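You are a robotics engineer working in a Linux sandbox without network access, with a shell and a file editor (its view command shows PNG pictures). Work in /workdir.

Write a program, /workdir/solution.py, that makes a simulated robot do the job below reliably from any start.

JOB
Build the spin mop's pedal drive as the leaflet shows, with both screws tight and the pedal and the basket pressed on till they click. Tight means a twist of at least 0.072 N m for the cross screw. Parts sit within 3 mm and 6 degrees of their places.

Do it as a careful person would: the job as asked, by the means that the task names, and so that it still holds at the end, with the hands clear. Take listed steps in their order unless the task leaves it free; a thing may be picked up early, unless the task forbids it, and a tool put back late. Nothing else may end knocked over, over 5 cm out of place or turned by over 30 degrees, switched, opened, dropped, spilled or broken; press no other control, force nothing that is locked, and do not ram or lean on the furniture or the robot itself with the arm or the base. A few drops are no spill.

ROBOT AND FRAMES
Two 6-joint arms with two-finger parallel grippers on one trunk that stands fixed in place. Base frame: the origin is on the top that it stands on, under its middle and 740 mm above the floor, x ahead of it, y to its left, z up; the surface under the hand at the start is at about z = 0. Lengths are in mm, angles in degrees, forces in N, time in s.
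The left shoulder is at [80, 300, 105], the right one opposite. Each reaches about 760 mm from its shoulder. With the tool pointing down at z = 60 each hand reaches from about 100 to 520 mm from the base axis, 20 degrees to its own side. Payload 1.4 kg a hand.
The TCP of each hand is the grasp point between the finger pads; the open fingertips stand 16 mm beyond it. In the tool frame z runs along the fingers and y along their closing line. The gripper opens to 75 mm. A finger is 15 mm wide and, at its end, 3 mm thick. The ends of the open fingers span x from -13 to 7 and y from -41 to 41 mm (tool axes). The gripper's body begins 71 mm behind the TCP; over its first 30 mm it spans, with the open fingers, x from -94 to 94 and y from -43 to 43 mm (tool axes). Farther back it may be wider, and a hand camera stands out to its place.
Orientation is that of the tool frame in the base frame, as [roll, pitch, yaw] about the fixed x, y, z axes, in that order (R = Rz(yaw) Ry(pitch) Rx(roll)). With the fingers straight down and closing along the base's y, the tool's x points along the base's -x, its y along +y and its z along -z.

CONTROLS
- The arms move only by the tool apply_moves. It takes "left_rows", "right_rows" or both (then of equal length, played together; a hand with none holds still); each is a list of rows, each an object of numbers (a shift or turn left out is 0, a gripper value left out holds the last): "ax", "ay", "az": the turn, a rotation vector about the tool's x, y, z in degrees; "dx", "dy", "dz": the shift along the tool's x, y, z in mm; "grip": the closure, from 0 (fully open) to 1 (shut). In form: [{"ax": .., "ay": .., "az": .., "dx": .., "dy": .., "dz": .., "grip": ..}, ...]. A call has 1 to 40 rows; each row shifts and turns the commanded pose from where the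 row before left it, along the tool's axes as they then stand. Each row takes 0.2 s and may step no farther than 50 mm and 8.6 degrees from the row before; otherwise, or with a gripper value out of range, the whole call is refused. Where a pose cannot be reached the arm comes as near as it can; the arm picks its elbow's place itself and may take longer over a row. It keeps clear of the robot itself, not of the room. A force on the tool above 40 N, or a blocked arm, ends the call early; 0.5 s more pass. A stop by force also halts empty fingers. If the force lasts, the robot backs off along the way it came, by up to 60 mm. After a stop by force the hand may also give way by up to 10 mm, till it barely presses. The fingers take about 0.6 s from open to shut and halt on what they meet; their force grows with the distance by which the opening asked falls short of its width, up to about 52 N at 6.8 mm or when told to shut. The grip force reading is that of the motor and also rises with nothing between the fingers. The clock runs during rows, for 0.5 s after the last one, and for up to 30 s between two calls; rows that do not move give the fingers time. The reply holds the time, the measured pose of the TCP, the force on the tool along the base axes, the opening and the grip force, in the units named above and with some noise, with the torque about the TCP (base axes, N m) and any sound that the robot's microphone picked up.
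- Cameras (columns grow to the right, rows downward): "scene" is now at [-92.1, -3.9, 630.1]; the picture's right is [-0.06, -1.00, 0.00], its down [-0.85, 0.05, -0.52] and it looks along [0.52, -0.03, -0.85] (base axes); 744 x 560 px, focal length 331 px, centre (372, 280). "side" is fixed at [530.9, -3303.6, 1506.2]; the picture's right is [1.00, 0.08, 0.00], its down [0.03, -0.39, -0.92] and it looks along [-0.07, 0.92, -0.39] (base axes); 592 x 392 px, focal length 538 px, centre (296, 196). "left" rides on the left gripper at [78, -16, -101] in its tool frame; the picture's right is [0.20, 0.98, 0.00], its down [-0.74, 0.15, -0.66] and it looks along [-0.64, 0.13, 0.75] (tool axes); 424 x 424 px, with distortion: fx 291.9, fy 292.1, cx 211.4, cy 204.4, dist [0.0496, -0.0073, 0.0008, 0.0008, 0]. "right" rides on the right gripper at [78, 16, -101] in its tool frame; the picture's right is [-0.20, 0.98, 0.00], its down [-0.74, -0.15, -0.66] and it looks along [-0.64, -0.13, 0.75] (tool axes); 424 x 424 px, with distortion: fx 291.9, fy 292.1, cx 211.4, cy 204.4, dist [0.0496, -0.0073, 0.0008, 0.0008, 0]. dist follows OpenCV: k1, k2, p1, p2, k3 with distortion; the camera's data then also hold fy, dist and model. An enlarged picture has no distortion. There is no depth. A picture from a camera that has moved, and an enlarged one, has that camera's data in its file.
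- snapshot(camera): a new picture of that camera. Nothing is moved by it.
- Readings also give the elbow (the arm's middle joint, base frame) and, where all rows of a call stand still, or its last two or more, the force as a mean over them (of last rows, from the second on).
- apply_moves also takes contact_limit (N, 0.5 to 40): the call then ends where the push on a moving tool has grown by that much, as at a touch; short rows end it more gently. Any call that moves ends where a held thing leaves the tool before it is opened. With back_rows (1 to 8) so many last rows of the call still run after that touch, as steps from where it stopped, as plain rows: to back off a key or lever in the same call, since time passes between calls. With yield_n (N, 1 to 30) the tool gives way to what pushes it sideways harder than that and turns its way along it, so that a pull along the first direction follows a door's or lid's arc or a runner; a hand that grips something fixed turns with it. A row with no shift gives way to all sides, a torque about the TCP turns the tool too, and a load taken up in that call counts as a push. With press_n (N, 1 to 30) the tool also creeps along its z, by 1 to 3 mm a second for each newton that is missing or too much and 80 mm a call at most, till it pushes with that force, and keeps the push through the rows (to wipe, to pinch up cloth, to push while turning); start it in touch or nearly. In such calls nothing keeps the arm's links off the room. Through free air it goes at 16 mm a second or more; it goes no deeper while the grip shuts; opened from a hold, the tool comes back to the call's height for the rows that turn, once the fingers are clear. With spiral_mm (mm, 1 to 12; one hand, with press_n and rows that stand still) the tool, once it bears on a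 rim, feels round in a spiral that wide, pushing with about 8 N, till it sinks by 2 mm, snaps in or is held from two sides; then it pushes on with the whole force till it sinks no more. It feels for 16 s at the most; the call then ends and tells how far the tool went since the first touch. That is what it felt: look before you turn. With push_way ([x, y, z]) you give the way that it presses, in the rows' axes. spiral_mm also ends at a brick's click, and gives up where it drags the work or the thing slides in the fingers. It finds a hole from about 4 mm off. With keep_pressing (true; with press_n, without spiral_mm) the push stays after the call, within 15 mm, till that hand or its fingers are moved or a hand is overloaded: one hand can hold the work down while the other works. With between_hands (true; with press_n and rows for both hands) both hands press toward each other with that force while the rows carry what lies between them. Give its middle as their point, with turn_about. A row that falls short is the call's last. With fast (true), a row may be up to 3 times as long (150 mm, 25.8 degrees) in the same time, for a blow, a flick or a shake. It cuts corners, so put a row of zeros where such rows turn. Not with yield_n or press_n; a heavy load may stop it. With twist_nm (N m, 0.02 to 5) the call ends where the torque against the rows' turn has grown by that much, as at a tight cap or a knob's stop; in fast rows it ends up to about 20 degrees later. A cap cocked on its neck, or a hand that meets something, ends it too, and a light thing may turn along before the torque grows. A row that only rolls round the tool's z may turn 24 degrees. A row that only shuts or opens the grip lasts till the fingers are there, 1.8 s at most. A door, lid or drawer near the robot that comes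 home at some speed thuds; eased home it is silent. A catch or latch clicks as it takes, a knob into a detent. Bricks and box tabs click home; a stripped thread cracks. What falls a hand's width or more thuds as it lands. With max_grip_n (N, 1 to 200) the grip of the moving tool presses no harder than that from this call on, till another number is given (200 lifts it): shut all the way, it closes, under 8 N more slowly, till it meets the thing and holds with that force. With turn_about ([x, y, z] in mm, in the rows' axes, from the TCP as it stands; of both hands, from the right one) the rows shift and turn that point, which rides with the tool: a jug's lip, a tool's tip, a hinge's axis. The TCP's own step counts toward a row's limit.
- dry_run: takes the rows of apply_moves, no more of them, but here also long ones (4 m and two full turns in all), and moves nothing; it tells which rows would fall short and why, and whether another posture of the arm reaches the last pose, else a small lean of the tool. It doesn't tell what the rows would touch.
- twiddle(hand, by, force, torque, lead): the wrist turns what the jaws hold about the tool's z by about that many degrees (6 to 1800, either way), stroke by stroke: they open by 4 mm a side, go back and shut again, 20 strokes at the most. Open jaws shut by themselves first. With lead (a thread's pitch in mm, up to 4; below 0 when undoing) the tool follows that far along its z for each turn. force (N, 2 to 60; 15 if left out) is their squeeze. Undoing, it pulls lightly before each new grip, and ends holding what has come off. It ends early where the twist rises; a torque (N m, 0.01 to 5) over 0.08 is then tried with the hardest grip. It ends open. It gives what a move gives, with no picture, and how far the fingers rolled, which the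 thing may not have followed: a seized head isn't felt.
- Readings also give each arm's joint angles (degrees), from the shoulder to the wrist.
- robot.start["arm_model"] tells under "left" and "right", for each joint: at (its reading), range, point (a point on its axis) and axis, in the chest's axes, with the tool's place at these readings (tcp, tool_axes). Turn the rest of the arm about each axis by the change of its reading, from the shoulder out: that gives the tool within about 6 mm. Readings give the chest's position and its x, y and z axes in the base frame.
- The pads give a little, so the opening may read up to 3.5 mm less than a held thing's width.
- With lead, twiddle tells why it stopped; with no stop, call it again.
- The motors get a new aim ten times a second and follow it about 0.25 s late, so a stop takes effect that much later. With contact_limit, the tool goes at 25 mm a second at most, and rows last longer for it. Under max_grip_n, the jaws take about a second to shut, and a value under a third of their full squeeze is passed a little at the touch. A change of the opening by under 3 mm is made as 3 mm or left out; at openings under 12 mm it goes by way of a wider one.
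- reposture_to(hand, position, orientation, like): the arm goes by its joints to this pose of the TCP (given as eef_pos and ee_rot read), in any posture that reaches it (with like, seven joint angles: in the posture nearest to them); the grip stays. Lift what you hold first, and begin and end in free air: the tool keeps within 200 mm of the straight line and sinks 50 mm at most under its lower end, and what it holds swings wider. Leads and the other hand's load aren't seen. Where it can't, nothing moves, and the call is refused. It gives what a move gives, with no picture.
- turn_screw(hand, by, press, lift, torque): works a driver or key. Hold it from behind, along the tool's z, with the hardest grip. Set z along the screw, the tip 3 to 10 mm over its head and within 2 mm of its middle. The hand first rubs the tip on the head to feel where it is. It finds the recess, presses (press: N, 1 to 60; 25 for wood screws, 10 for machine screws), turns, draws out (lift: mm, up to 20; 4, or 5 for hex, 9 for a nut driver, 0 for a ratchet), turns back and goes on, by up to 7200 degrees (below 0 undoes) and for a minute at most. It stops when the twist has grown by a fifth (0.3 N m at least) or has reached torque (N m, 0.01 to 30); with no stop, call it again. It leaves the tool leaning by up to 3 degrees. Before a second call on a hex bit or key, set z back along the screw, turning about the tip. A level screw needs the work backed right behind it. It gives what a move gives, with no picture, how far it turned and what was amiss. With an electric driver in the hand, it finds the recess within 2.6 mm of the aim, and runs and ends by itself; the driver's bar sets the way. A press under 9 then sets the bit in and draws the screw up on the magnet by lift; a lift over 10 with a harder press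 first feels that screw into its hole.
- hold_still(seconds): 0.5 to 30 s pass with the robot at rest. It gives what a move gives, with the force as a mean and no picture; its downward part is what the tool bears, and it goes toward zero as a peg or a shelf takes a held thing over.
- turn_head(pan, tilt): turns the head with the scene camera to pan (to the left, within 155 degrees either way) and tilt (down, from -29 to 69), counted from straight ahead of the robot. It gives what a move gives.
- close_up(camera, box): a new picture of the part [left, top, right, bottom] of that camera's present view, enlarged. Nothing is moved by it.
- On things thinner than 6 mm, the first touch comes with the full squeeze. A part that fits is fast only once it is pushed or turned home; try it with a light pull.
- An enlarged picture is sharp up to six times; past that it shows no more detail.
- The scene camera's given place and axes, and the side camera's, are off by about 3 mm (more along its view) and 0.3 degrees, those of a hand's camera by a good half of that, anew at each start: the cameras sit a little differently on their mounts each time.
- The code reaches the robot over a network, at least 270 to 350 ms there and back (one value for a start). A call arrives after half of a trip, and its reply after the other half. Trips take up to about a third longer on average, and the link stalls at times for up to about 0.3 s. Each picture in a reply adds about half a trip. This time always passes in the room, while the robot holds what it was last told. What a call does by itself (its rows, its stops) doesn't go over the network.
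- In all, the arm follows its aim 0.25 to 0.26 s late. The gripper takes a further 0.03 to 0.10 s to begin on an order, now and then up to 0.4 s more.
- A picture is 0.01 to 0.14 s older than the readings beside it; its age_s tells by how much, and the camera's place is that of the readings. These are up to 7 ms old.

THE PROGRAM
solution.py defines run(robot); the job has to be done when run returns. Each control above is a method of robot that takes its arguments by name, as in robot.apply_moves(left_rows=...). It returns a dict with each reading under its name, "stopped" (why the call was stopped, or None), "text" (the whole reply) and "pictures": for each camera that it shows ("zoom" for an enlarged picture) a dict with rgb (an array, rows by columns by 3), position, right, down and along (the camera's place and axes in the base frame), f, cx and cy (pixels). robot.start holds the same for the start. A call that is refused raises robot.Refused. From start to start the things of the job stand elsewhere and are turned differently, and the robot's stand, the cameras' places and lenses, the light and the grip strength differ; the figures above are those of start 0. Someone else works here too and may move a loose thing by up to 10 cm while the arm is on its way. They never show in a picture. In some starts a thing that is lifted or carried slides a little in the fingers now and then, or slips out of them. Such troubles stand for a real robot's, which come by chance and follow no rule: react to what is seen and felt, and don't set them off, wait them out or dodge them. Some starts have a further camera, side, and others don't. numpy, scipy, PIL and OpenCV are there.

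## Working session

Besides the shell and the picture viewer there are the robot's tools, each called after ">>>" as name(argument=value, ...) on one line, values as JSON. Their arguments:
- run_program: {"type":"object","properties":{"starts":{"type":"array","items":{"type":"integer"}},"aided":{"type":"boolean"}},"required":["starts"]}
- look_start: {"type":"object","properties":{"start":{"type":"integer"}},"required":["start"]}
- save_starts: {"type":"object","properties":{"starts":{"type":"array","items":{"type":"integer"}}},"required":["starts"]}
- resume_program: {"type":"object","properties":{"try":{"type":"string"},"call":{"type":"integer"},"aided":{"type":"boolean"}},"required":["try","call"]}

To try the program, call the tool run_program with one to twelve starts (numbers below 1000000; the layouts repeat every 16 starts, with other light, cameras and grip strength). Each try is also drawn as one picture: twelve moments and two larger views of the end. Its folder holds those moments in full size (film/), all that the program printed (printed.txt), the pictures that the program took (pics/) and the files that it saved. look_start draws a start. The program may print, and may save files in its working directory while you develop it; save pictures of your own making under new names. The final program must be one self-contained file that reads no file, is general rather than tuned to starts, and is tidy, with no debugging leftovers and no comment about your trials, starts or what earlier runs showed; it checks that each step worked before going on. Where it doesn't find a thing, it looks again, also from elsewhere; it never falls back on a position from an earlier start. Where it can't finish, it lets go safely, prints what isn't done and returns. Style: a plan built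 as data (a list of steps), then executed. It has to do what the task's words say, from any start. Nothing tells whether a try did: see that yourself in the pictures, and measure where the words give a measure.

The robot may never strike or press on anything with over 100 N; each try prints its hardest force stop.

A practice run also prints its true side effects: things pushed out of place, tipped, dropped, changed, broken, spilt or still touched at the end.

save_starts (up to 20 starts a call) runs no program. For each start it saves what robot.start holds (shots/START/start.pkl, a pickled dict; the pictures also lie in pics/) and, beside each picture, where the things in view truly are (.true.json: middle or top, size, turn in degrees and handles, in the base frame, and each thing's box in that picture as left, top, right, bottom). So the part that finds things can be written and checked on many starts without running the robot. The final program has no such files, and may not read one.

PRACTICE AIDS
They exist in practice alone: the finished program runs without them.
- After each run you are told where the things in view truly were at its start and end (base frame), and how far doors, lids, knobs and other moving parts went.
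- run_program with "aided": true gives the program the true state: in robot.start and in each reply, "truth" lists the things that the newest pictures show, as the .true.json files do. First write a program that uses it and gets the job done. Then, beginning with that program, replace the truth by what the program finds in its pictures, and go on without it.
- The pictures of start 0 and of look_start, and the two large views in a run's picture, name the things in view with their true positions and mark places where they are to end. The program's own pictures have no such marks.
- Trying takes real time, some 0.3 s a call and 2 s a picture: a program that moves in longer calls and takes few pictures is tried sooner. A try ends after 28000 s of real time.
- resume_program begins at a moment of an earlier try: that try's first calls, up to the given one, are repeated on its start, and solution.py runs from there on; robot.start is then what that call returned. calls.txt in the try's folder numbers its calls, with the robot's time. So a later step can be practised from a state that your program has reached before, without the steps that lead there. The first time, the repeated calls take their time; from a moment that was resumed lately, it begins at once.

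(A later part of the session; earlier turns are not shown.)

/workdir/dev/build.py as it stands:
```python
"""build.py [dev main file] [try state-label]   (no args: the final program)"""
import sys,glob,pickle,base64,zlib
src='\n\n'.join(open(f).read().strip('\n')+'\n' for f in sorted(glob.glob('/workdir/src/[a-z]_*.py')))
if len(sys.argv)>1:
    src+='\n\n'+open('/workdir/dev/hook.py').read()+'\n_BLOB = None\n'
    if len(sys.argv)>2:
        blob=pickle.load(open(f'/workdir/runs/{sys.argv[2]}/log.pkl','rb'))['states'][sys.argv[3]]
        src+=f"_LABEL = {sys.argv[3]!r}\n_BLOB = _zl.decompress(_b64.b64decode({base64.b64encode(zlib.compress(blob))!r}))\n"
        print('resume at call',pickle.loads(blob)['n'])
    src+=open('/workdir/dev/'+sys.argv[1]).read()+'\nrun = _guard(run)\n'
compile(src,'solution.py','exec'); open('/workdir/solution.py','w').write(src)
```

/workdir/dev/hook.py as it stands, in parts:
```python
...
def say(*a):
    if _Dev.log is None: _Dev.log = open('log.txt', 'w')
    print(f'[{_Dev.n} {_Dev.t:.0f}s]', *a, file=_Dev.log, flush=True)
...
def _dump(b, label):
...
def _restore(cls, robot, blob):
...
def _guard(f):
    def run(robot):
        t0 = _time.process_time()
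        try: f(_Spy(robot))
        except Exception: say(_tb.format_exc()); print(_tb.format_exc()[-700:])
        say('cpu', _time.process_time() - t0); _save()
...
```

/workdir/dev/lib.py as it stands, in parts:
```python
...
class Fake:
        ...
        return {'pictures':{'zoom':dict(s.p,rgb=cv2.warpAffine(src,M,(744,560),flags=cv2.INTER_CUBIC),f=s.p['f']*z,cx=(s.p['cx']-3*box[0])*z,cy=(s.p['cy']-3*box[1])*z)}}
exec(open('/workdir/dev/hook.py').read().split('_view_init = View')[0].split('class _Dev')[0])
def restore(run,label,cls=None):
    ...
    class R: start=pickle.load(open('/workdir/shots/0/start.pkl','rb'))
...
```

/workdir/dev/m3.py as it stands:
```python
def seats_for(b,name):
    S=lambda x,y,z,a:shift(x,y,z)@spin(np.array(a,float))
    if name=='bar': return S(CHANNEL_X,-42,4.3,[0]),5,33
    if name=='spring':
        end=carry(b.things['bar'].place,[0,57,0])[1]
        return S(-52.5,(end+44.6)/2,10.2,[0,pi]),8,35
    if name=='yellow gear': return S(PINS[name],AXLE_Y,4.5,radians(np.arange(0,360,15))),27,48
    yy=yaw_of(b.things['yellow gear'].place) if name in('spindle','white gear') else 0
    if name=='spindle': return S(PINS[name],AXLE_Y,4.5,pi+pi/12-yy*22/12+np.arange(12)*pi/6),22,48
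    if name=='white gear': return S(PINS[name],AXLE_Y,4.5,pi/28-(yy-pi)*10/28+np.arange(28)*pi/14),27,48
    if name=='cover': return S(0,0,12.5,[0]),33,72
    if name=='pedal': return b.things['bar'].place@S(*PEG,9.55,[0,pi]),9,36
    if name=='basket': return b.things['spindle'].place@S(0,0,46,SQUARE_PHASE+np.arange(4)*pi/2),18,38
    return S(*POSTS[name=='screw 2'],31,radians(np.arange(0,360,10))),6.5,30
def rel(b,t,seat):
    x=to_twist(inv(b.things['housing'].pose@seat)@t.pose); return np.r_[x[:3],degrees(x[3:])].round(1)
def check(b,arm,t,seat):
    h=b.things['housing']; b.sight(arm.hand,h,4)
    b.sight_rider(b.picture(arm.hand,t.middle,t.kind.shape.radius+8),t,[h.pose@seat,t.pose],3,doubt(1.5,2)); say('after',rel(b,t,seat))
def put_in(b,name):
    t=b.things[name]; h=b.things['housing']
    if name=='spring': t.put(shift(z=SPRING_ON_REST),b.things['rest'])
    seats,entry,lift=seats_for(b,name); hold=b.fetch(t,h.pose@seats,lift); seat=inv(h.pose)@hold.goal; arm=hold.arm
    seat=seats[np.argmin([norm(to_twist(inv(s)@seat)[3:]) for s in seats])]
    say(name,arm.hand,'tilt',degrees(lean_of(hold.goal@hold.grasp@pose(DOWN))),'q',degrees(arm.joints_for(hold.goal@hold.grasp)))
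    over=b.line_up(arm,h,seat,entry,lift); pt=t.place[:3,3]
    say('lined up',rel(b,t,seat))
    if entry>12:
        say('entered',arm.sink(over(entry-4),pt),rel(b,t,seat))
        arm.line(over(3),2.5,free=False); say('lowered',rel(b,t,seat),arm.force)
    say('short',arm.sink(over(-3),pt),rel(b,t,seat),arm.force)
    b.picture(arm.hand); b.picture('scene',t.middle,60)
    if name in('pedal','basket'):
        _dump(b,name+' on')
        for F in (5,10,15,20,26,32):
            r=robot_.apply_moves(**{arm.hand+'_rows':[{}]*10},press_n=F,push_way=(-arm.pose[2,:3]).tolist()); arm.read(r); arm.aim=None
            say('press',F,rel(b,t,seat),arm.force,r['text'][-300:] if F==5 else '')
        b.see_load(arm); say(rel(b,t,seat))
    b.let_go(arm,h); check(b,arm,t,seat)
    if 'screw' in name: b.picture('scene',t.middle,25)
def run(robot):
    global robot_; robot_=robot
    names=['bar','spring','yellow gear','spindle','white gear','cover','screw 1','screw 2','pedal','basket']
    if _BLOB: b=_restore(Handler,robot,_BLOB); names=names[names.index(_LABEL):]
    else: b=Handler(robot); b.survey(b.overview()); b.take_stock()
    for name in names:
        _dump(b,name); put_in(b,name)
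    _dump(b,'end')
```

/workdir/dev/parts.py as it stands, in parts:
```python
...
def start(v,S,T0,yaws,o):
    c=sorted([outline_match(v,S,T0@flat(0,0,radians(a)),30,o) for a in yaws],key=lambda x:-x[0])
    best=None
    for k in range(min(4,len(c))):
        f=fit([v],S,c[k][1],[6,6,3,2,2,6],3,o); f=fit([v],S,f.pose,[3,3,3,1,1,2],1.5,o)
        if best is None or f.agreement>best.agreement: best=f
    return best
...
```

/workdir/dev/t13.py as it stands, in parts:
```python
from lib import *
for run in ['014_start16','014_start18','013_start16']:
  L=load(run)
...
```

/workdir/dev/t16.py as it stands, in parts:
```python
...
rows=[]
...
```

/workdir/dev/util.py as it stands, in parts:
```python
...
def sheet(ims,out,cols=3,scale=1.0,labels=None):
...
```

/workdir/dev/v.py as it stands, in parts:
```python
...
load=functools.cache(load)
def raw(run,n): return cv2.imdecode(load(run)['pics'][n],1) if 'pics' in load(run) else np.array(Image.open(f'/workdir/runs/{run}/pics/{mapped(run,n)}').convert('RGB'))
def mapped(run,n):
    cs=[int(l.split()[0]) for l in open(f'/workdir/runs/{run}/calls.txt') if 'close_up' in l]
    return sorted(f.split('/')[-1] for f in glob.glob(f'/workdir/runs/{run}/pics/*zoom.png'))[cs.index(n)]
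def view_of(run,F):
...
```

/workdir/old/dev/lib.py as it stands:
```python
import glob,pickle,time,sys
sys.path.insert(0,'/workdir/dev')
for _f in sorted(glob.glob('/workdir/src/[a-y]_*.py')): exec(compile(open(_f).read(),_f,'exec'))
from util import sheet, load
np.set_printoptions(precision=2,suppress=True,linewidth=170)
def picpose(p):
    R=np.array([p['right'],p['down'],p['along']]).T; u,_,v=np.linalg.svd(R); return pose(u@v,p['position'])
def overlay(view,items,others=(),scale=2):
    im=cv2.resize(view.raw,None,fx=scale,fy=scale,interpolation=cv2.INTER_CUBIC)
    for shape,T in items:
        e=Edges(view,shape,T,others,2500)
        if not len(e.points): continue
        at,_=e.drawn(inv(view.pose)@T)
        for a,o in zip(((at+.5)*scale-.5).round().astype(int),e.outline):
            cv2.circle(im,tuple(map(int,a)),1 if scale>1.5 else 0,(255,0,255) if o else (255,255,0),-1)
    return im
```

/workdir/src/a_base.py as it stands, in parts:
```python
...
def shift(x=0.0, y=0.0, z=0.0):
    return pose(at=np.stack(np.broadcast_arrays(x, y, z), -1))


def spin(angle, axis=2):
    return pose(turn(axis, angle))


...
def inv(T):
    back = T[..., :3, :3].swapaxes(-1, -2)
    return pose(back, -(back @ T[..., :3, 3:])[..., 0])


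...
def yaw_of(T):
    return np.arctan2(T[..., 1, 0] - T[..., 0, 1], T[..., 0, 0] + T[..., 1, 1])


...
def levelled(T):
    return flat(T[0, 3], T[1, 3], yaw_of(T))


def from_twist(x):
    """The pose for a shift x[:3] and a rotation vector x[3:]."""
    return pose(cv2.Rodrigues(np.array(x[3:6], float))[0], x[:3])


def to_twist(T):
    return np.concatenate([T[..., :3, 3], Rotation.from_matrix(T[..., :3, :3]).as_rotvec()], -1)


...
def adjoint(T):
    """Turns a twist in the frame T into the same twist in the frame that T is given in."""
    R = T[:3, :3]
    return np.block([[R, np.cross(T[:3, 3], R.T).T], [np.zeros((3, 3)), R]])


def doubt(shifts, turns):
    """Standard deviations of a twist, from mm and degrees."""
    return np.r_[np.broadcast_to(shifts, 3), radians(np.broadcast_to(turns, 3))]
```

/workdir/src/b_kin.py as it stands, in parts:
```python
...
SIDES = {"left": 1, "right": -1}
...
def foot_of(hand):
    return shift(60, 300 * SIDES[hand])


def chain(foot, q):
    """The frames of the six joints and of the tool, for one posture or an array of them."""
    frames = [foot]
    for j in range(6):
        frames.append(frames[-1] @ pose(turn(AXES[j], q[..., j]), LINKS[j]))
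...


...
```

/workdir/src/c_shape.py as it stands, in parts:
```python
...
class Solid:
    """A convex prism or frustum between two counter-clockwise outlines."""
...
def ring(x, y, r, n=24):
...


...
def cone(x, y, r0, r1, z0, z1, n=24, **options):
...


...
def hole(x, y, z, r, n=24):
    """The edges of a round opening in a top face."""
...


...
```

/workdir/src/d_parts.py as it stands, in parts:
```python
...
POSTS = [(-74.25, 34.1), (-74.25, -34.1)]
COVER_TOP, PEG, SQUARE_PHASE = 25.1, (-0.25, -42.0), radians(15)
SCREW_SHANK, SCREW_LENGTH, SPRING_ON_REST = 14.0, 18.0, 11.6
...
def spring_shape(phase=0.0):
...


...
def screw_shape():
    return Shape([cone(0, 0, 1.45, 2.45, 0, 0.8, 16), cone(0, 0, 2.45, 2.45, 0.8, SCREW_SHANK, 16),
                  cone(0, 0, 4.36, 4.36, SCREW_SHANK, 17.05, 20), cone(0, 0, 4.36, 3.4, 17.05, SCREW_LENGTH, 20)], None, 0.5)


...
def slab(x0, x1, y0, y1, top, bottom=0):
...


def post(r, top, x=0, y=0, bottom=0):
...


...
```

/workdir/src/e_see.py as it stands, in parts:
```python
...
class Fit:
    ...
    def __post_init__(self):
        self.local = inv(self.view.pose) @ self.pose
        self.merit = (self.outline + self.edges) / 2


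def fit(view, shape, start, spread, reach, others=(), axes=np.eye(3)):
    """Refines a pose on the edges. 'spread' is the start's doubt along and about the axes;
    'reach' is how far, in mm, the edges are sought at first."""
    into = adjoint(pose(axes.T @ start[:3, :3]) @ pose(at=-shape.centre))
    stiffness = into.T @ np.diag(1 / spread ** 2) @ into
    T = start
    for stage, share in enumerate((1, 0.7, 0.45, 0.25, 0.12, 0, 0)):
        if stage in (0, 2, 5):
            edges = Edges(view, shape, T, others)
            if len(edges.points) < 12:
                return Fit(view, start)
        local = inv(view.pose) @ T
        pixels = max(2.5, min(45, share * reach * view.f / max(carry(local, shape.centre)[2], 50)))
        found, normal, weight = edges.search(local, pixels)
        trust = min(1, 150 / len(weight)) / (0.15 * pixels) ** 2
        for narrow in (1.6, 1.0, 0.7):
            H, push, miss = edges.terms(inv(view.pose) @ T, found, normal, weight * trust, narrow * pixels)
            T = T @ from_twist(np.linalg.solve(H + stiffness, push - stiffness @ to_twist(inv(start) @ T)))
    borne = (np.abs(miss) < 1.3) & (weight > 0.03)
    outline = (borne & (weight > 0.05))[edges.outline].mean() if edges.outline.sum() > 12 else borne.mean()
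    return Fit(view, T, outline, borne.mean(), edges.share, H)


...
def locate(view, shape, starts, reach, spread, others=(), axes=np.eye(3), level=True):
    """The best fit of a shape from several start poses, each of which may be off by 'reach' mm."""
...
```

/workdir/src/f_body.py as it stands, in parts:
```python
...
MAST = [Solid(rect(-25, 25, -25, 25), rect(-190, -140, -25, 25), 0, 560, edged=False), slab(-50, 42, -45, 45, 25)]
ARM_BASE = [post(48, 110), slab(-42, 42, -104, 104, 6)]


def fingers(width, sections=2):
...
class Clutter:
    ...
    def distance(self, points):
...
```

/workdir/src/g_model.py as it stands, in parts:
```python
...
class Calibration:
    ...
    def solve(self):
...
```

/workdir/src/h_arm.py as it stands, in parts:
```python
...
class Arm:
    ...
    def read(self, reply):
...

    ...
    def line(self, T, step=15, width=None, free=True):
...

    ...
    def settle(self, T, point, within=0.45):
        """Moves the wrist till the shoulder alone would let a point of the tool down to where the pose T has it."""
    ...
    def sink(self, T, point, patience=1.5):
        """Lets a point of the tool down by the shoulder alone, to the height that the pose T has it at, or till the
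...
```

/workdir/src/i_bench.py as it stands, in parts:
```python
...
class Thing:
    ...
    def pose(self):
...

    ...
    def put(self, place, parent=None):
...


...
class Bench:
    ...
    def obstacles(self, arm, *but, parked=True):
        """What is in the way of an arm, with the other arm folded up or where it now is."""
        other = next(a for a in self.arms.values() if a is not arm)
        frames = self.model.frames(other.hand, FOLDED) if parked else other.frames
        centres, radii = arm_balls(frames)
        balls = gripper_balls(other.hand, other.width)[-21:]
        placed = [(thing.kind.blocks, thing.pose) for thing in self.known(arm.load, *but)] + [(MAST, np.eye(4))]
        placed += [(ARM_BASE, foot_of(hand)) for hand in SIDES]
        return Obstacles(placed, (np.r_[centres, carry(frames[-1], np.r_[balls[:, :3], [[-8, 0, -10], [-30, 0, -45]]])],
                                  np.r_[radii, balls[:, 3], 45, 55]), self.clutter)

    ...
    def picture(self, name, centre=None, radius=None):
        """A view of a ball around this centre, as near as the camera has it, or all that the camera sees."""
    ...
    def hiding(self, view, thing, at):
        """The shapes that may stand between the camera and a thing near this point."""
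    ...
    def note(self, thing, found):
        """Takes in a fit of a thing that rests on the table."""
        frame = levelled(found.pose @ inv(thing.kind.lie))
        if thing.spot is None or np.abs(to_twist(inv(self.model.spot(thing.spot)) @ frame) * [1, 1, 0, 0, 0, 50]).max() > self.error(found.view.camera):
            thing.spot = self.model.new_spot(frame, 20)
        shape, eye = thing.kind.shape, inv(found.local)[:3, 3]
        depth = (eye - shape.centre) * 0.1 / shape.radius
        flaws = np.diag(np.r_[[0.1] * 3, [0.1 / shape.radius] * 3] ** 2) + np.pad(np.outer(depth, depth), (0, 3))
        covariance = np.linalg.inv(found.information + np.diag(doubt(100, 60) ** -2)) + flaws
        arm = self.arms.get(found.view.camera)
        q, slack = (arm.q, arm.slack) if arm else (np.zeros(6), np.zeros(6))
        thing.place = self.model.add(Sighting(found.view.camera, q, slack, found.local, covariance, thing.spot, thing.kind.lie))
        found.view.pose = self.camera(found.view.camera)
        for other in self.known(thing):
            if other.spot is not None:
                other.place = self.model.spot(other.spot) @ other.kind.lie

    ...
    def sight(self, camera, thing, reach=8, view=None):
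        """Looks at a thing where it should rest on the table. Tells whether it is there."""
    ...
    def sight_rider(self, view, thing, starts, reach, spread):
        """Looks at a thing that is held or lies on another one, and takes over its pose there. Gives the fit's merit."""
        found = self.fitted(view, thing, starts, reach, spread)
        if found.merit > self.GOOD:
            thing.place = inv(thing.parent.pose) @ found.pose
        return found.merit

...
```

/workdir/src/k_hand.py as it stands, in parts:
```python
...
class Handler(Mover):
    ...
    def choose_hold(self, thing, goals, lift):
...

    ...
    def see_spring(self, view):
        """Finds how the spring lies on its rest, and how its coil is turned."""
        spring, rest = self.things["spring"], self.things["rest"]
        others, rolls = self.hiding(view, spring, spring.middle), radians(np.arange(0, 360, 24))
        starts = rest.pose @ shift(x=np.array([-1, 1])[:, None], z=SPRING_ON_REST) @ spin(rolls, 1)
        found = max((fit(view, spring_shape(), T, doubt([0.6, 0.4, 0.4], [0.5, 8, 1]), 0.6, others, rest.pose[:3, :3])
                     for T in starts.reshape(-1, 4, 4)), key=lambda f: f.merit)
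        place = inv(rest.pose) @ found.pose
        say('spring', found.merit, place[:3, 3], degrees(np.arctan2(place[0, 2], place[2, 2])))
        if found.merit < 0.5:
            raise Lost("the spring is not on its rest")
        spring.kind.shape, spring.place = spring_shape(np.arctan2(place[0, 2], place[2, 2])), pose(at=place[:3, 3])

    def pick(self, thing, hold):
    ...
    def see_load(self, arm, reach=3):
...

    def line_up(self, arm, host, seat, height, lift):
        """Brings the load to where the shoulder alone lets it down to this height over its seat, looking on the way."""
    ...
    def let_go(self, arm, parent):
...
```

```bash
cd /workdir/dev; cat > t17.py <<'EOF'
exec(open('t16.py').read().split('for x0')[0])
Q=np.array([r[1] for r in rows]); G=degrees(Q)
dm=(np.hypot(C[...,0]+.2*C[...,2],C[...,1])-R).min(1)
def dbase(y):
    d=np.maximum(np.abs(C[:,7:]-[60,y,0])-[42,104,6],0); a=(norm(d,axis=2)-R[7:]).min(1)
    d=np.maximum(np.dstack([norm(C[:,7:,:2]-[60,y],axis=2)-48,C[:,7:,2]-150]),0); return a,(norm(d,axis=2)-R[7:]).min(1)
dp=np.minimum(dbase(300)[0],dbase(-300)[0]); dc=np.minimum(dbase(300)[1],dbase(-300)[1])
m=(dm>55)
for lo in range(-30,100,10): k=m&(dc>=lo)&(dc<lo+10); print(lo,(lab[k]==0).sum(),(lab[k]==1).sum(),end=' | ')
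print()
for i in np.flatnonzero((lab==1)&(dm>50)&(dc>30)): print(rows[i][0][0],round(dm[i]),round(dp[i]),round(dc[i]),G[i].round().astype(int),chain(foot_of(rows[i][0]),Q[i])[-1][:3,3].round().astype(int))
print(dc[0],G[0])
EOF
python t17.py | cut -c1-330
```

```text
[6314  187   20]
-30 0 0 | -20 3 10 | -10 7 34 | 0 54 35 | 10 172 13 | 20 253 6 | 30 339 5 | 40 405 1 | 50 455 0 | 60 534 0 | 70 484 0 | 80 374 0 | 90 326 0 | 
l 56 131 163 [-67  36   4 -18 -39 -21] [87  2 25]
l 151 28 36 [-57 -23  50 -26 -10  29] [ 80 174  56]
l 123 48 34 [-81  41 -24 -18 -22 103] [  35 -168   73]
l 160 80 33 [-66 -26  41  -9  -5   0] [ 81 215 104]
l 60 103 127 [ -87   -2   36  -30    7 -106] [136  61  48]
l 86 44 37 [-90  23   8 -74  -2 -16] [  68 -197   71]
r 86 33 36 [ 90  47 -38  -6  19  85] [ 51 147  57]
r 106 44 45 [138   4  38 -14 -12  34] [  10 -175   61]
54.52065269979927 [ 12.3  -38.36  30.85 -22.82  -1.29   4.28]
```

```bash
cd /workdir/dev; cat > t18.py <<'EOF'
from v import *
ims=[]
for run,n in (('014_start16',101),('014_start18',97)):
    L=load(run); F=[F for F in L['fits'] if F['n']==n-1][-1]
    import json
    j=json.load(open(f'/workdir/runs/{run}/pics/'+mapped(run,n).replace('png','json'))) if glob.glob(f'/workdir/runs/{run}/pics/*zoom.png').__len__()>60 else None
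    ims.append(raw(run,n-1)); ims.append(raw(run,n)); ims.append(raw(run,n+8 if n==101 else 105))
sheet(ims,'a.png',3,1)
EOF
python t18.py; cat > t19.py <<'EOF'
import json,glob,numpy as np
for n in range(16):
    try: T=json.load(open(f'/workdir/shots/{n}/pics/000_scene.true.json'))
    except Exception as e: print(n,glob.glob(f'/workdir/shots/{n}/*')); break
    T=T if isinstance(T,list) else T.get('things',T)
    d={t['name']:t for t in T}
    if 'return spring' in d and 'spring rest' in d:
        a=np.radians(d['spring rest']['yaw']); v=np.subtract(d['return spring']['centre'],d['spring rest']['centre']); print(n,round(v[0]*np.cos(a)+v[1]*np.sin(a),1),round(-v[0]*np.sin(a)+v[1]*np.cos(a),1),d['return spring']['centre'][2],d['return spring']['yaw']-d['spring rest']['yaw'],end=' | ')
EOF
python t19.py
```

```text
0 -1.0 0.3 12.0 180.0 | 1 -0.9 -0.4 12.0 180.0 | 2 -1.0 -0.2 12.0 180.0 | 3 -1.0 0.0 12.0 180.0 | 5 -1.9 -0.6 12.0 180.0 | 6 -1.0 -0.2 12.0 180.0 | 8 -1.4 -0.3 12.0 180.0 | 9 -1.9 0.5 12.0 180.0 | 11 -1.9 -0.6 12.0 180.0 | 12 -1.2 -0.8 12.0 180.0 | 13 -0.9 -0.3 12.0 180.0 | 14 -1.0 -0.2 12.0 180.0 | 15 -1.0 -0.2 12.0 180.0 | 
```

View /workdir/pics/a.png

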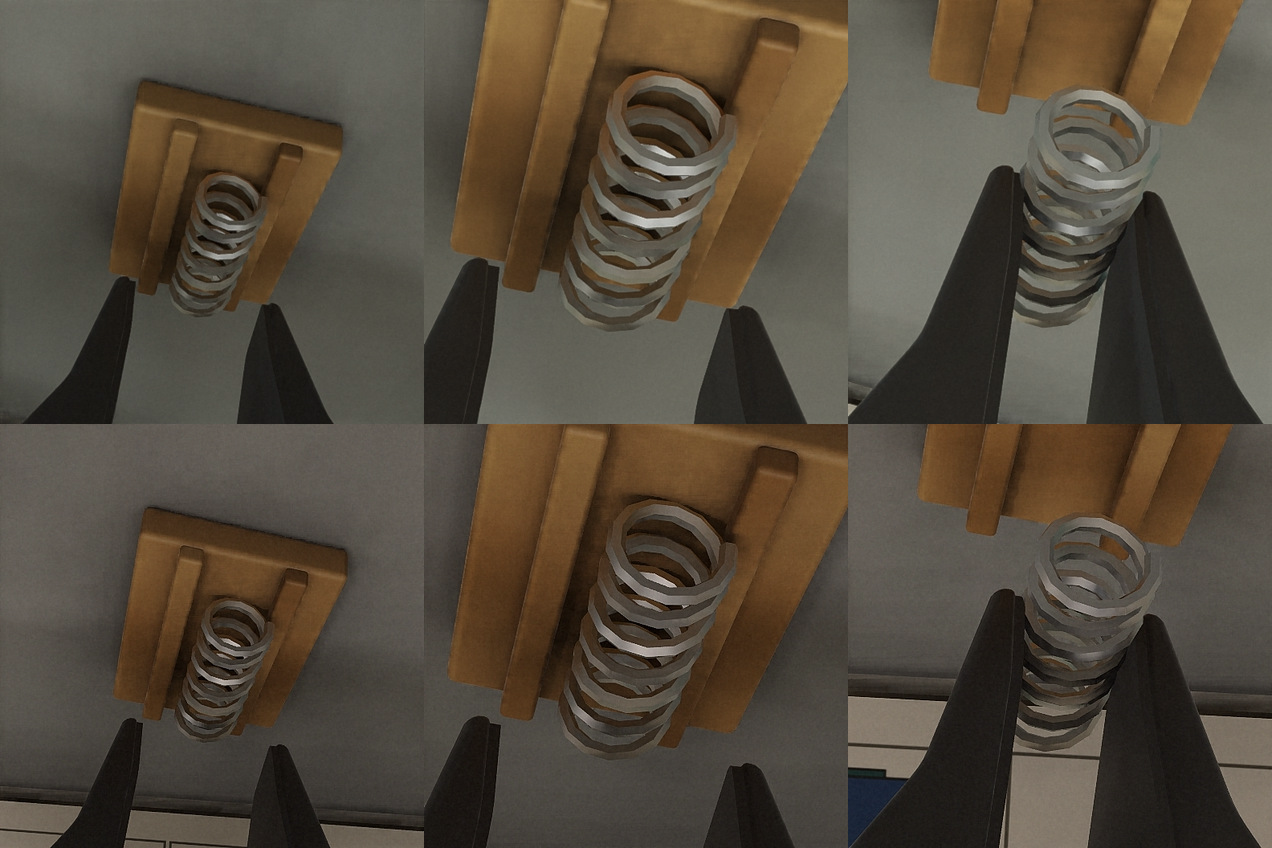

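```bash
cd /workdir; python - <<'EOF'
def sub(p,*pairs):
    p='src/'+p; s=open(p).read()
    for a,b in zip(pairs[::2],pairs[1::2]):
        assert a in s,(p,a); s=s.replace(a,b)
    open(p,'w').write(s)
open('dev/sub.py','w').write('''def sub(p,*pairs):
    p='/workdir/'+(p if '/' in p else 'src/'+p); s=open(p).read()
    for a,b in zip(pairs[::2],pairs[1::2]):
        assert a in s,(p,a); s=s.replace(a,b)
    open(p,'w').write(s)
''')
sub('f_body.py','''ARM_BASE = [post(48, 110), slab(-42, 42, -104, 104, 6)]''','''ARM_BASE = [post(48, 110), slab(-42, 42, -104, 104, 6)]
KEEP_OUT = [Solid(ring(0, 0, 46, 8), ring(-120, 0, 42, 8), 0, 600, edged=False)] + MAST[1:] + [
    solid for y in (300, -300) for solid in (post(60, 165, 60, y), slab(18, 102, y - 104, y + 104, 6))]''')
sub('i_bench.py',''' + [(MAST, np.eye(4))]
        placed += [(ARM_BASE, foot_of(hand)) for hand in SIDES]''',''' + [(KEEP_OUT, np.eye(4))]''',
'''        shape, eye = thing.kind.shape, inv(found.local)[:3, 3]
        depth = (eye - shape.centre) * 0.1 / shape.radius
        flaws = np.diag(np.r_[[0.1] * 3, [0.1 / shape.radius] * 3] ** 2) + np.pad(np.outer(depth, depth), (0, 3))
        covariance = np.linalg.inv(found.information + np.diag(doubt(100, 60) ** -2)) + flaws
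''','''        covariance = found.covariance(thing.kind.shape)
''',
'''            thing.place = inv(thing.parent.pose) @ found.pose
''','''            shape, start = thing.kind.shape, starts[0]
            prior = np.linalg.inv(stiffness_of(shape, start, spread, thing.parent.pose[:3, :3]))
            step = prior @ np.linalg.solve(prior + found.covariance(shape), to_twist(inv(start) @ found.pose))
            thing.place = inv(thing.parent.pose) @ start @ from_twist(step)
''')
sub('e_see.py','''        self.merit = (self.outline + self.edges) / 2

''','''        self.merit = (self.outline + self.edges) / 2

    def covariance(self, shape):
        """The doubt of the pose, with that which flaws of the shape add, most of all to its distance."""
        flaw = 0.1 if shape.colour else 0.3
        depth = (inv(self.local)[:3, 3] - shape.centre) * flaw / shape.radius
        flaws = np.diag(np.r_[[0.1] * 3, [flaw / shape.radius] * 3] ** 2) + np.pad(np.outer(depth, depth), (0, 3))
        return np.linalg.inv(self.information + np.diag(doubt(100, 60) ** -2)) + flaws


def stiffness_of(shape, T, spread, axes):
    """The information on a twist of the shape at T, given the doubt of its middle along and about the axes."""
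    into = adjoint(pose(axes.T @ T[:3, :3]) @ pose(at=-shape.centre))
    return into.T @ np.diag(1 / spread ** 2) @ into

''','''    into = adjoint(pose(axes.T @ start[:3, :3]) @ pose(at=-shape.centre))
    stiffness = into.T @ np.diag(1 / spread ** 2) @ into
    T = start
''','''    stiffness, T = stiffness_of(shape, start, spread, axes), start
''')
sub('k_hand.py',"spring_shape(np.arctan2(place[0, 2], place[2, 2])), pose(at=place[:3, 3])","spring_shape(np.arctan2(place[0, 2], place[2, 2])), shift(np.clip(place[0, 3], -1, 1), 0, SPRING_ON_REST)",
"doubt([0.6, 0.4, 0.4], [0.5, 8, 1])","doubt([0.6, 0.2, 0.2], [0.5, 8, 1])","if found.merit < 0.5:","if found.merit < 0.4:")
sub('dev/m3.py',"    b.picture(arm.hand); b.picture('scene',t.middle,60)\n","""    if name=='bar':
        seat=seat@shift(y=-3.5); arm.line(h.pose@seat@shift(y=-1,z=.2)@inv(t.place),1.5,free=False); say('slid',rel(b,t,seat),arm.force)
    b.picture(arm.hand); b.picture('scene',t.middle,60)
""","[h.pose@seat,t.pose],3,doubt(1.5,2))","[h.pose@seat,t.pose],3,doubt([1.5,1.5,.2],[.2,.2,2]))","4.3,[0]","4.7,[0]","10.2,[0,pi]","10.7,[0,pi]","4.5,","4.8,",
"    for name in names:\n","    for name in names:\n        if name=='screw 1': _dump(b,name); return\n")
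EOF
python dev/build.py m3.py
```

```text
Traceback (most recent call last):
  File "<stdin>", line 53, in <module>
  File "<stdin>", line 2, in sub
FileNotFoundError: [Errno 2] No such file or directory: 'src/dev/m3.py'
```

>>> run_program(starts=[16,18,19,23], aided=true)

```text
start 16: the program ran to its end; ended at 445 s after 354 calls; force stops 0; side effects: none; picture: runs/016_start16/film.png
truly, at the start (base frame, mm): gear housing middle [406.0, -62.0, 18.0], turned -104.0 degrees; toothed bar middle [83.0, 128.0, 10.0], turned 140.0 degrees; return spring middle [401.0, 127.0, 12.0], turned 106.0 degrees; yellow gear middle [336.0, -227.0, 15.0], turned -73.0 degrees; red spindle middle [394.0, -335.0, 32.0], turned -108.0 degrees; white gear middle [275.0, 192.0, 15.0], turned 54.0 degrees; gear cover middle [410.0, 322.0, 19.0], turned 103.0 degrees; spin basket middle [543.0, -256.0, 31.0], turned 88.0 degrees; pedal middle [361.0, -454.0, 8.0], turned -17.0 degrees; screw block middle [249.0, -336.0, 6.0], turned -90.0 degrees; spring rest middle [401.0, 126.0, 5.0], turned -74.0 degrees; leaflet middle [615.0, 150.0, 133.0], turned -90.0 degrees; cross screwdriver middle [200.0, -60.0, 15.0], turned -121.0 degrees
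truly, at the end (base frame, mm): gear housing middle [406.0, -63.0, 18.0], turned -104.0 degrees; toothed bar middle [403.0, -10.0, 15.0], turned -104.0 degrees; red spindle middle [422.0, -128.0, 37.0], turned -69.0 degrees; gear cover middle [435.0, -71.0, 32.0], turned -104.0 degrees; cross screw middle [488.0, -2.0, 48.0], turned -83.0 degrees; spin basket middle [543.0, -256.0, 31.0], turned 88.0 degrees; pedal middle [361.0, -454.0, 8.0], turned -17.0 degrees; spring rest middle [400.0, 128.0, 5.0], turned -75.0 degrees; leaflet middle [615.0, 150.0, 133.0], turned -90.0 degrees; cross screwdriver middle [200.0, -60.0, 15.0], turned -121.0 degrees; screw block middle [249.0, -336.0, 6.0], turned -90.0 degrees
,lift=seats_for(b,name); hold=b.fetch(t,h.pose@seats,lift); seat=inv(h.pose)@hold.goal; arm=hold.arm
                                             ~~~~~~~^^^^^^^^^^^^^^^^^^^^^
  File "solution.py", line 1677, in fetch
    self.pick(thing, hold)
    ~~~~~~~~~^^^^^^^^^^^^^
  File "solution.py", line 1614, in pick
    self.travel(arm, arm.joints_for(self.backed_off(thing, thing.pose @ hold.grasp, 30)), grasp.width + 2 * self.GAP)
    ~~~~~~~~~~~^^^^^^^^^^^^^^^^^^^^^^^^^^^^^^^^^^^^^^^^^^^^^^^^^^^^^^^^^^^^^^^^^^^^^^^^^^^^^^^^^^^^^^^^^^^^^^^^^^^^^^
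  File "solution.py", line 1434, in travel
    raise Trouble(f"the {arm.hand} hand has no free way")
<run_path>.Trouble: the right hand has no free way

start 18: the program ran to its end; ended at 151 s after 115 calls; force stops 0; side effects: none; picture: runs/016_start18/film.png
truly, at the start (base frame, mm): gear housing middle [366.0, -124.0, 18.0], turned -88.0 degrees; toothed bar middle [345.0, 61.0, 10.0], turned -102.0 degrees; return spring middle [448.0, 30.0, 12.0], turned 79.0 degrees; yellow gear middle [177.0, -309.0, 15.0], turned -57.0 degrees; red spindle middle [533.0, -158.0, 32.0], turned 176.0 degrees; white gear middle [123.0, 130.0, 15.0], turned 178.0 degrees; gear cover middle [376.0, 200.0, 19.0], turned 176.0 degrees; cross screw middle [492.0, -178.0, 3.0], turned -1.0 degrees; spin basket middle [407.0, -394.0, 31.0], turned 94.0 degrees; pedal middle [547.0, -275.0, 8.0], turned -150.0 degrees; screw block middle [253.0, -353.0, 6.0], turned -91.0 degrees; leaflet middle [608.0, 121.0, 133.0], turned -89.0 degrees; spring rest middle [448.0, 29.0, 5.0], turned -101.0 degrees; cross screwdriver middle [226.0, -82.0, 15.0], turned -97.0 degrees
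truly, at the end (base frame, mm): gear housing middle [366.0, -124.0, 18.0], turned -89.0 degrees; toothed bar middle [355.0, -74.0, 18.0], turned -92.0 degrees; return spring middle [427.0, -60.0, 16.0], turned 35.0 degrees; yellow gear middle [177.0, -309.0, 15.0], turned -57.0 degrees; red spindle middle [533.0, -158.0, 32.0], turned 176.0 degrees; white gear middle [123.0, 130.0, 15.0], turned 178.0 degrees; gear cover middle [376.0, 200.0, 19.0], turned 176.0 degrees; cross screw middle [492.0, -178.0, 3.0], turned -1.0 degrees; spin basket middle [407.0, -394.0, 31.0], turned 94.0 degrees; pedal middle [547.0, -275.0, 8.0], turned -150.0 degrees; spring rest middle [448.0, 30.0, 5.0], turned -102.0 degrees; cross screwdriver middle [226.0, -82.0, 15.0], turned -97.0 degrees; screw block middle [253.0, -353.0, 6.0], turned -91.0 degrees; leaflet middle [608.0, 121.0, 133.0], turned -89.0 degrees
Traceback (most recent call last):
  File "solution.py", line 1755, in run
    try: f(_Spy(robot))
         ~^^^^^^^^^^^^^
  File "solution.py", line 1807, in run
    _dump(b,name); put_in(b,name)
                   ~~~~~~^^^^^^^^
  File "solution.py", line 1783, in put_in
    seats,entry,lift=seats_for(b,name); hold=b.fetch(t,h.pose@seats,lift); seat=inv(h.pose)@hold.goal; arm=hold.arm
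                                             ~~~~~~~^^^^^^^^^^^^^^^^^^^^^
  File "solution.py", line 1683, in fetch
    raise Trouble(f"no hand can bring the {thing.name} to its place")
<run_path>.Trouble: no hand can bring the yellow gear to its place

start 19: the program ran to its end; ended at 334 s after 237 calls; force stops 0; side effects: none; picture: runs/016_start19/film.png
truly, at the start (base frame, mm): gear housing middle [374.0, -93.0, 18.0], turned -94.0 degrees; toothed bar middle [350.0, 52.0, 10.0], turned 95.0 degrees; yellow gear middle [500.0, -215.0, 15.0], turned 138.0 degrees; red spindle middle [507.0, -321.0, 32.0], turned -177.0 degrees; white gear middle [200.0, 168.0, 15.0], turned 46.0 degrees; gear cover middle [424.0, 239.0, 19.0], turned 61.0 degrees; cross screw middle [441.0, -287.0, 3.0], turned 13.0 degrees; spin basket middle [441.0, -433.0, 31.0], turned 105.0 degrees; pedal middle [157.0, -206.0, 8.0], turned -99.0 degrees; screw block middle [242.0, -360.0, 6.0], turned -94.0 degrees; cross screwdriver middle [235.0, -185.0, 15.0], turned -91.0 degrees; spring rest middle [454.0, 72.0, 5.0], turned -89.0 degrees; leaflet middle [641.0, 99.0, 133.0], turned -94.0 degrees
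truly, at the end (base frame, mm): gear housing middle [373.0, -93.0, 18.0], turned -95.0 degrees; white gear middle [200.0, 168.0, 15.0], turned 46.0 degrees; gear cover middle [424.0, 239.0, 19.0], turned 61.0 degrees; spin basket middle [441.0, -433.0, 31.0], turned 105.0 degrees; pedal middle [157.0, -206.0, 8.0], turned -99.0 degrees; spring rest middle [454.0, 72.0, 5.0], turned -89.0 degrees; cross screwdriver middle [235.0, -185.0, 15.0], turned -91.0 degrees; leaflet middle [641.0, 99.0, 133.0], turned -94.0 degrees
7, in run
    _dump(b,name); put_in(b,name)
                   ~~~~~~^^^^^^^^
  File "solution.py", line 1783, in put_in
    seats,entry,lift=seats_for(b,name); hold=b.fetch(t,h.pose@seats,lift); seat=inv(h.pose)@hold.goal; arm=hold.arm
                                             ~~~~~~~^^^^^^^^^^^^^^^^^^^^^
  File "solution.py", line 1677, in fetch
    self.pick(thing, hold)
    ~~~~~~~~~^^^^^^^^^^^^^
  File "solution.py", line 1613, in pick
    self.see_before_pick(arm, thing, 12)
    ~~~~~~~~~~~~~~~~~~~~^^^^^^^^^^^^^^^^
  File "solution.py", line 1590, in see_before_pick
    raise Lost(f"the {thing.name} is not where it was seen")
<run_path>.Lost: the white gear is not where it was seen

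start 23: the program ran to its end; ended at 372 s after 287 calls; force stops 0; side effects: wj md cover is still touched; picture: runs/016_start23/film.png
truly, at the start (base frame, mm): gear housing middle [406.0, -89.0, 18.0], turned 114.0 degrees; toothed bar middle [137.0, 98.0, 10.0], turned -109.0 degrees; return spring middle [458.0, 86.0, 12.0], turned 121.0 degrees; yellow gear middle [142.0, 6.0, 15.0], turned 127.0 degrees; red spindle middle [202.0, -227.0, 32.0], turned -136.0 degrees; white gear middle [335.0, 225.0, 15.0], turned 175.0 degrees; gear cover middle [280.0, 353.0, 19.0], turned 19.0 degrees; cross screw middle [361.0, -447.0, 3.0], turned -90.0 degrees; spin basket middle [369.0, -341.0, 31.0], turned -95.0 degrees; pedal middle [589.0, -246.0, 8.0], turned 121.0 degrees; screw block middle [258.0, -324.0, 6.0], turned -90.0 degrees; spring rest middle [459.0, 85.0, 5.0], turned -59.0 degrees; leaflet middle [625.0, 162.0, 133.0], turned -90.0 degrees; cross screwdriver middle [238.0, -59.0, 15.0], turned -90.0 degrees
truly, at the end (base frame, mm): gear housing middle [408.0, -91.0, 18.0], turned 114.0 degrees; yellow gear middle [372.0, -89.0, 20.0], turned 84.0 degrees; red spindle middle [355.0, -50.0, 37.0], turned -101.0 degrees; white gear middle [392.0, -133.0, 20.0], turned 150.0 degrees; gear cover middle [323.0, 180.0, 38.0], turned 60.0 degrees; spin basket middle [369.0, -341.0, 31.0], turned -95.0 degrees; pedal middle [589.0, -246.0, 8.0], turned 121.0 degrees; spring rest middle [458.0, 84.0, 5.0], turned -61.0 degrees; cross screwdriver middle [238.0, -59.0, 15.0], turned -90.0 degrees; leaflet middle [625.0, 162.0, 133.0], turned -90.0 degrees
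][2].update(hand=self.hand, aim=aims[-1], q=self.q, rows=len(aims), tool=self.pose); return ok
  File "solution.py", line 1020, in send
    self.read(self.robot.apply_moves(**{self.hand + "_rows": rows[first:first + 40]}, **options))
              ~~~~~~~~~~~~~~~~~~~~~~^^^^^^^^^^^^^^^^^^^^^^^^^^^^^^^^^^^^^^^^^^^^^^^^^^^^^^^^^^^^
  File "solution.py", line 1698, in call
    r = getattr(s._r, name)(**k); _Dev.n += 1; _Dev.t = r.get('t', _Dev.t)
           ~~~~~~~~~~~~^^
Refused: row 15 steps farther than a row can; nothing moved
```

```bash
cd /workdir; cat > dev/lg.sh <<'EOF'
#!/bin/bash
# lg.sh run from to [all]: log lines between call numbers
awk -F'[][]' -v a=${2:-0} -v b=${3:-99999} '/^\[/{split($2,x," "); n=x[1]} n>=a && n<=b' /workdir/runs/$1/log.txt | { if [ -z "$4" ]; then grep -v "  fit "; else cat; fi; } | grep -v '^  File\|^    \|^$' | sed -E 's/([0-9]\.[0-9]{2})[0-9]+/\1/g; s/  +/ /g' | cut -c1-200
EOF
chmod +x dev/lg.sh; cd dev; python - <<'EOF'
from sub import sub
sub('dev/hook.py',"print(_tb.format_exc()[-700:])","print(_tb.format_exc().strip().split(chr(10))[-1])")
sub('dev/m3.py',"    b.picture(arm.hand); b.picture('scene',t.middle,60)\n","""    if name=='bar':
        seat=seat@shift(y=-3.5); arm.line(h.pose@seat@shift(y=-1,z=.2)@inv(t.place),1.5,free=False); say('slid',rel(b,t,seat),arm.force)
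    b.picture(arm.hand); b.picture('scene',t.middle,60)
""","[h.pose@seat,t.pose],3,doubt(1.5,2))","[h.pose@seat,t.pose],3,doubt([1.5,1.5,.2],[.2,.2,2]))","4.3,[0]","4.7,[0]","10.2,[0,pi]","10.7,[0,pi]","4.5,","4.8,")
EOF
./lg.sh 016_start16 60 | grep -v "pick short\|closed\|tilt" | head -40; ./lg.sh 016_start16 305 400 all
```

```text
[83 108s] lined up [ 0.8 0.2 9.1 1. 0.3 -0.2]
[90 116s] short 3.34 [ 0.1 -1.2 0.3 -0.1 1.1 -0.2] [-2.8 2.4 5.7]
[98 122s] after [ 0.3 -3. 3.9 -1.8 2.9 0.1]
[98 122s] === STATE spring
[98 122s] spring direct 8.24 relay inf
[101 128s] spring 0.61 [ 1.33 -0.52 10.8 ] -32.37
[104 132s] spring 0.58 [ 1.38 -0.69 10.93] -131.44
[120 152s] lined up [ 0.3 -0. 9.2 -0.3 0.5 0.5]
[123 156s] short 7.88 [ 0.2 -0.8 4.9 -0. 0.3 0.5] [-2. 1.5 3.8]
[131 162s] after [ 0.2 -0.8 4.9 -0. 0.3 0.5]
[131 162s] === STATE yellow gear
[131 162s] yellow gear direct 1.32 relay inf
[167 218s] lined up [-0.3 0.2 27.5 -0.4 -0.3 0.1]
[170 221s] entered -0.30 [-0.5 0.9 22.7 0.2 -0.1 0.1]
[171 223s] lowered [ 0.6 0.8 3.5 -0. -0. -0.3] [ 1.1 -0.1 1.1]
[177 229s] short 2.88 [ 0.7 1.4 -0.1 0.4 0. -0.3] [-0.3 -0.4 4.7]
[185 236s] after [ 0.1 0.4 0. -0.2 0.1 -0.2]
[185 236s] === STATE spindle
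[185 236s] spindle direct 1.63 relay inf
[206 263s] lined up [ 0.6 -0.2 27. -0.8 -0.2 -0.2]
[209 266s] entered -3.03 [ 0.2 1.5 15. 0.8 0.3 -0.2]
[210 268s] lowered [ 0.6 -0. 3. 0.1 0.1 0.1] [5. 2. 1.8]
[215 273s] short 3.46 [0.1 0.6 0.5 0.7 0.3 0. ] [-2.8 -1.7 5. ]
[223 280s] after [ 0. 0.3 0.3 -0. 0.1 0.1]
[223 280s] === STATE white gear
[223 280s] white gear direct 1.78 relay inf
[245 310s] lined up [ 0.3 0.1 30.4 0.2 -0.3 0.5]
[248 313s] entered -0.29 [-0.4 0.8 22.7 0.8 0.4 0.5]
[249 315s] lowered [ 0. -0.2 9.1 -0.2 -0.3 -0. ] [ 3.6 -4. 3.6]
[251 318s] short 12.15 [ 0.2 -0.1 9.2 -0.1 -0.3 0.1] [-5.3 5.4 1.6]
[259 324s] after [ 0.2 0. 0.1 -0. -0.1 -2.1]
[259 324s] === STATE cover
[259 324s] cover direct 5.92 relay inf
[283 358s] lined up [-0. 1.7 44.2 0.1 -0.2 0. ]
[287 362s] entered 0.28 [-0.7 0.6 29.3 -1.7 0.4 0.1]
[288 366s] lowered [-0.3 1.1 1.4 -0.3 0.2 0. ] [ 6.3 -2.6 1. ]
[294 372s] short 3.27 [ 0.7 0.5 0.3 -0.7 0. -0.1] [-4.4 3.1 2.5]
[302 379s] after [0.4 1.4 0.4 0.4 0.1 0.1]
[302 379s] === STATE screw 1
[302 379s] screw 1 direct 14.47 relay 13.99
[305 388s] fit right screw 1 0.66/0.68 sh1.00 d [-0.3 -2.8 1.9] r [2.4 0.6 2.6]
[305 388s] fit right screw 1 0.63/0.64 sh1.00 d [ 0.8 0. -2. ] r [-0.6 0.8 0.7]
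[307 391s] fit right screw 1 0.88/0.69 sh1.00 d [-11.5 5.3 3.6] r [1.7 2. 0.8]
[309 394s] fit right screw 1 0.70/0.57 sh1.00 d [-0.4 0.4 -0.4] r [ 0.5 1.1 -1. ]
[309 394s] fit right screw 1 0.69/0.57 sh1.00 d [-0.1 0.1 0.1] r [ 0.1 0.1 -0. ]
[327 414s] pick short 1.28 calls 10 8 miss [-0.08 2.57 -1.66]
[328 416s] closed 8.0 22.3 miss [-0.49 1.72 -1.3 ]
[330 417s] fit right screw 1 (held) 0.92/0.61 sh0.66 d [ 2. 0.4 -2.1] r [-2.9 5.3 -5.9]
[330 417s] screw 1 right tilt 38.00 q [ 18.33 50.11 -27.5 -27.59 36.81 -103.35]
[332 423s] fit right screw 1 (held) 0.75/0.70 sh0.65 d [-5.1 -1.1 5.2] r [ 0.2 -5.6 0.3]
[333 423s] fit right housing 0.79/0.72 sh0.11 d [-4.6 -3.5 1.7] r [ 1.4 -0.8 -0.6]
[335 426s] fit right housing 0.93/0.89 sh0.08 d [-1.8 -2.4 1. ] r [ 0.8 0. -0.8]
[343 434s] lined up [ 0.4 -0.8 8.4 -1.2 -1. 0.3]
[345 436s] short 11.06 [ 1.6 -0.4 8.1 -0.8 -1.9 0.4] [-4.1 -0.8 2.3]
[352 443s] fit right housing 0.56/0.50 sh0.20 d [ 1.4 -2.6 3.7] r [ 1.1 0.5 -0.4]
[352 443s] fit right housing 0.87/0.71 sh0.18 d [-2.8 0.2 -2.4] r [ 1.4 -1.7 0.1]
[353 443s] fit right screw 1 0.73/0.61 sh0.87 d [-0.5 2.6 0.5] r [-4.3 -4.3 1.6]
[353 443s] after [ 1.9 -0.3 0.5 -2.1 2.3 0.8]
[354 443s] === STATE screw 2
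[354 443s] screw 2 direct 9.39 relay 13.98
[354 443s] Traceback (most recent call last):
<run_path>.Trouble: the right hand has no free way
[354 443s] cpu 38.57
```

```bash
cd /workdir/dev; python v.py 016_start16 305 309 330 332 r346 353
```

```text
(no output)
```

View /workdir/pics/a.png

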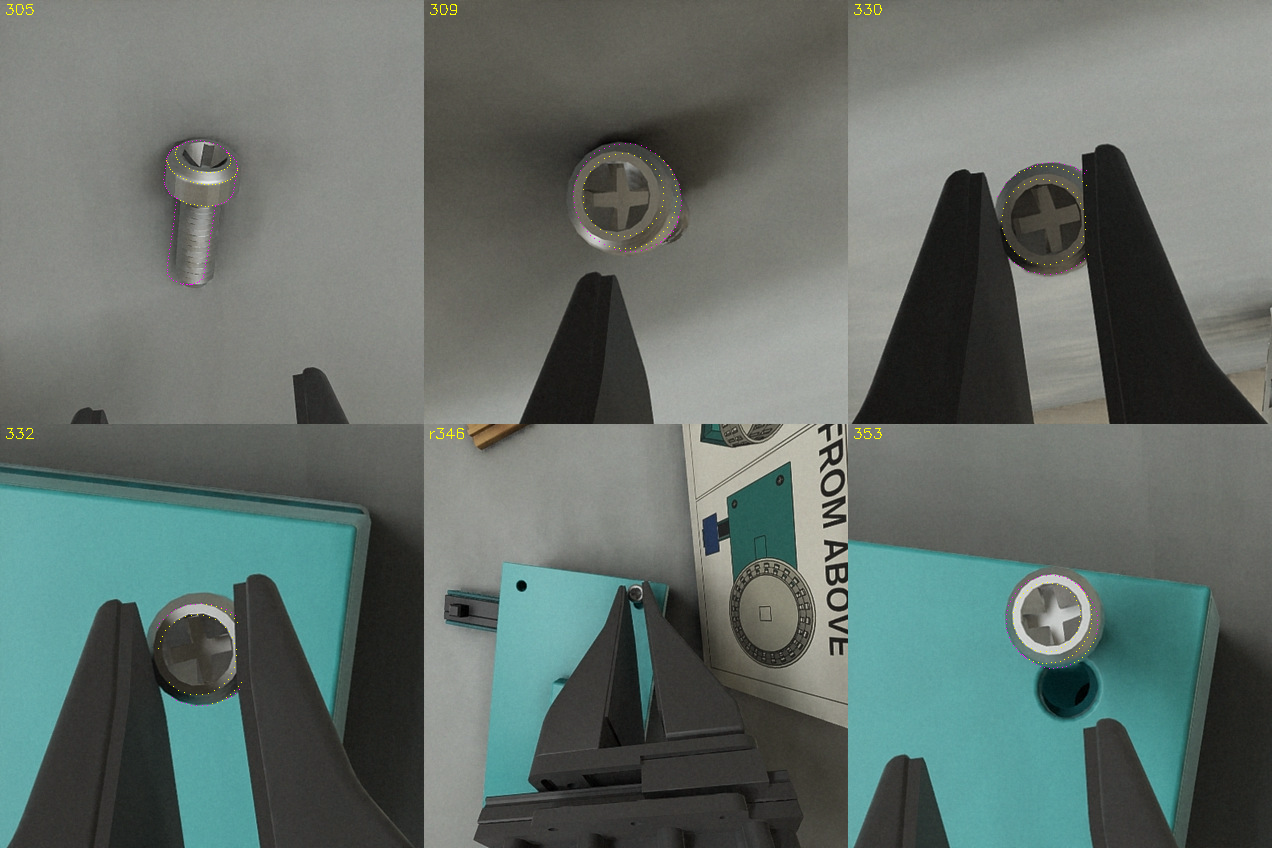

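```bash
cd /workdir/dev; python - <<'EOF'
from sub import sub
sub('d_parts.py',"cone(0, 0, 4.36, 3.4, 17.05, SCREW_LENGTH, 20)], None, 0.5)","cone(0, 0, 4.36, 3.4, 17.05, SCREW_LENGTH, 20)], None, 0.5,\n                 hole(0, 0, SCREW_LENGTH, 2.75))")
EOF
cat > m5.py <<'EOF'
exec_m3=None
def rel(b,t,T):
    x=to_twist(inv(T)@t.pose); return np.r_[x[:3],degrees(x[3:])].round(1)
def see_head(b,arm,t):
    v=b.picture(arm.hand,t.middle,12); f=locate(v,t.kind.shape,[t.pose],3,doubt([1,1,.1],.2),b.hiding(v,t,t.middle),v.pose[:3,:3],level=False)
    say('head',f.merit,(f.pose-t.pose)[:3,3]@arm.pose[:3,:3])
    if f.merit>.5: t.place=inv(arm.pose)@f.pose
def run(robot):
    b=_restore(Handler,robot,_BLOB); t=b.things['screw 1']; c=b.things['cover']; h=b.things['housing']
    say('cover on housing',to_twist(c.place)); c.kind.lie=shift(z=12.9); c.put(levelled(c.pose)@c.kind.lie)
    b.see_load=lambda arm,reach=3: see_head(b,arm,arm.load)
    seats=shift(*POSTS[0],COVER_TOP)@spin(radians(np.arange(0,360,10)))
    hold=b.choose_hold(t,c.pose@seats,25); say(hold.cost); b.pick(t,hold); arm=hold.arm; seat=inv(c.pose)@hold.goal
    seat=shift(*POSTS[0],COVER_TOP)@spin(yaw_of(seat))
    over=b.line_up(arm,c,seat,1.5,25); b.see_load(arm); b.sight(arm.hand,c,3); tip=t.place[:3,3]
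    say('lined',rel(b,t,c.pose@seat)); arm.settle(over(0),tip); say('lined',rel(b,t,c.pose@seat))
    arm.sink(over(-12),tip); say('sunk',rel(b,t,c.pose@seat),arm.force)
    b.see_load(arm); b.sight(arm.hand,c,3); say('seen',rel(b,t,c.pose@seat)); b.picture('scene',t.middle,25)
    _dump(b,'in'); b.let_go(arm,c); b.picture(arm.hand,t.middle,25); b.picture('scene',t.middle,25); _dump(b,'free')
EOF
python build.py m5.py 016_start16 'screw 1'
```

```text
resume at call 302
```

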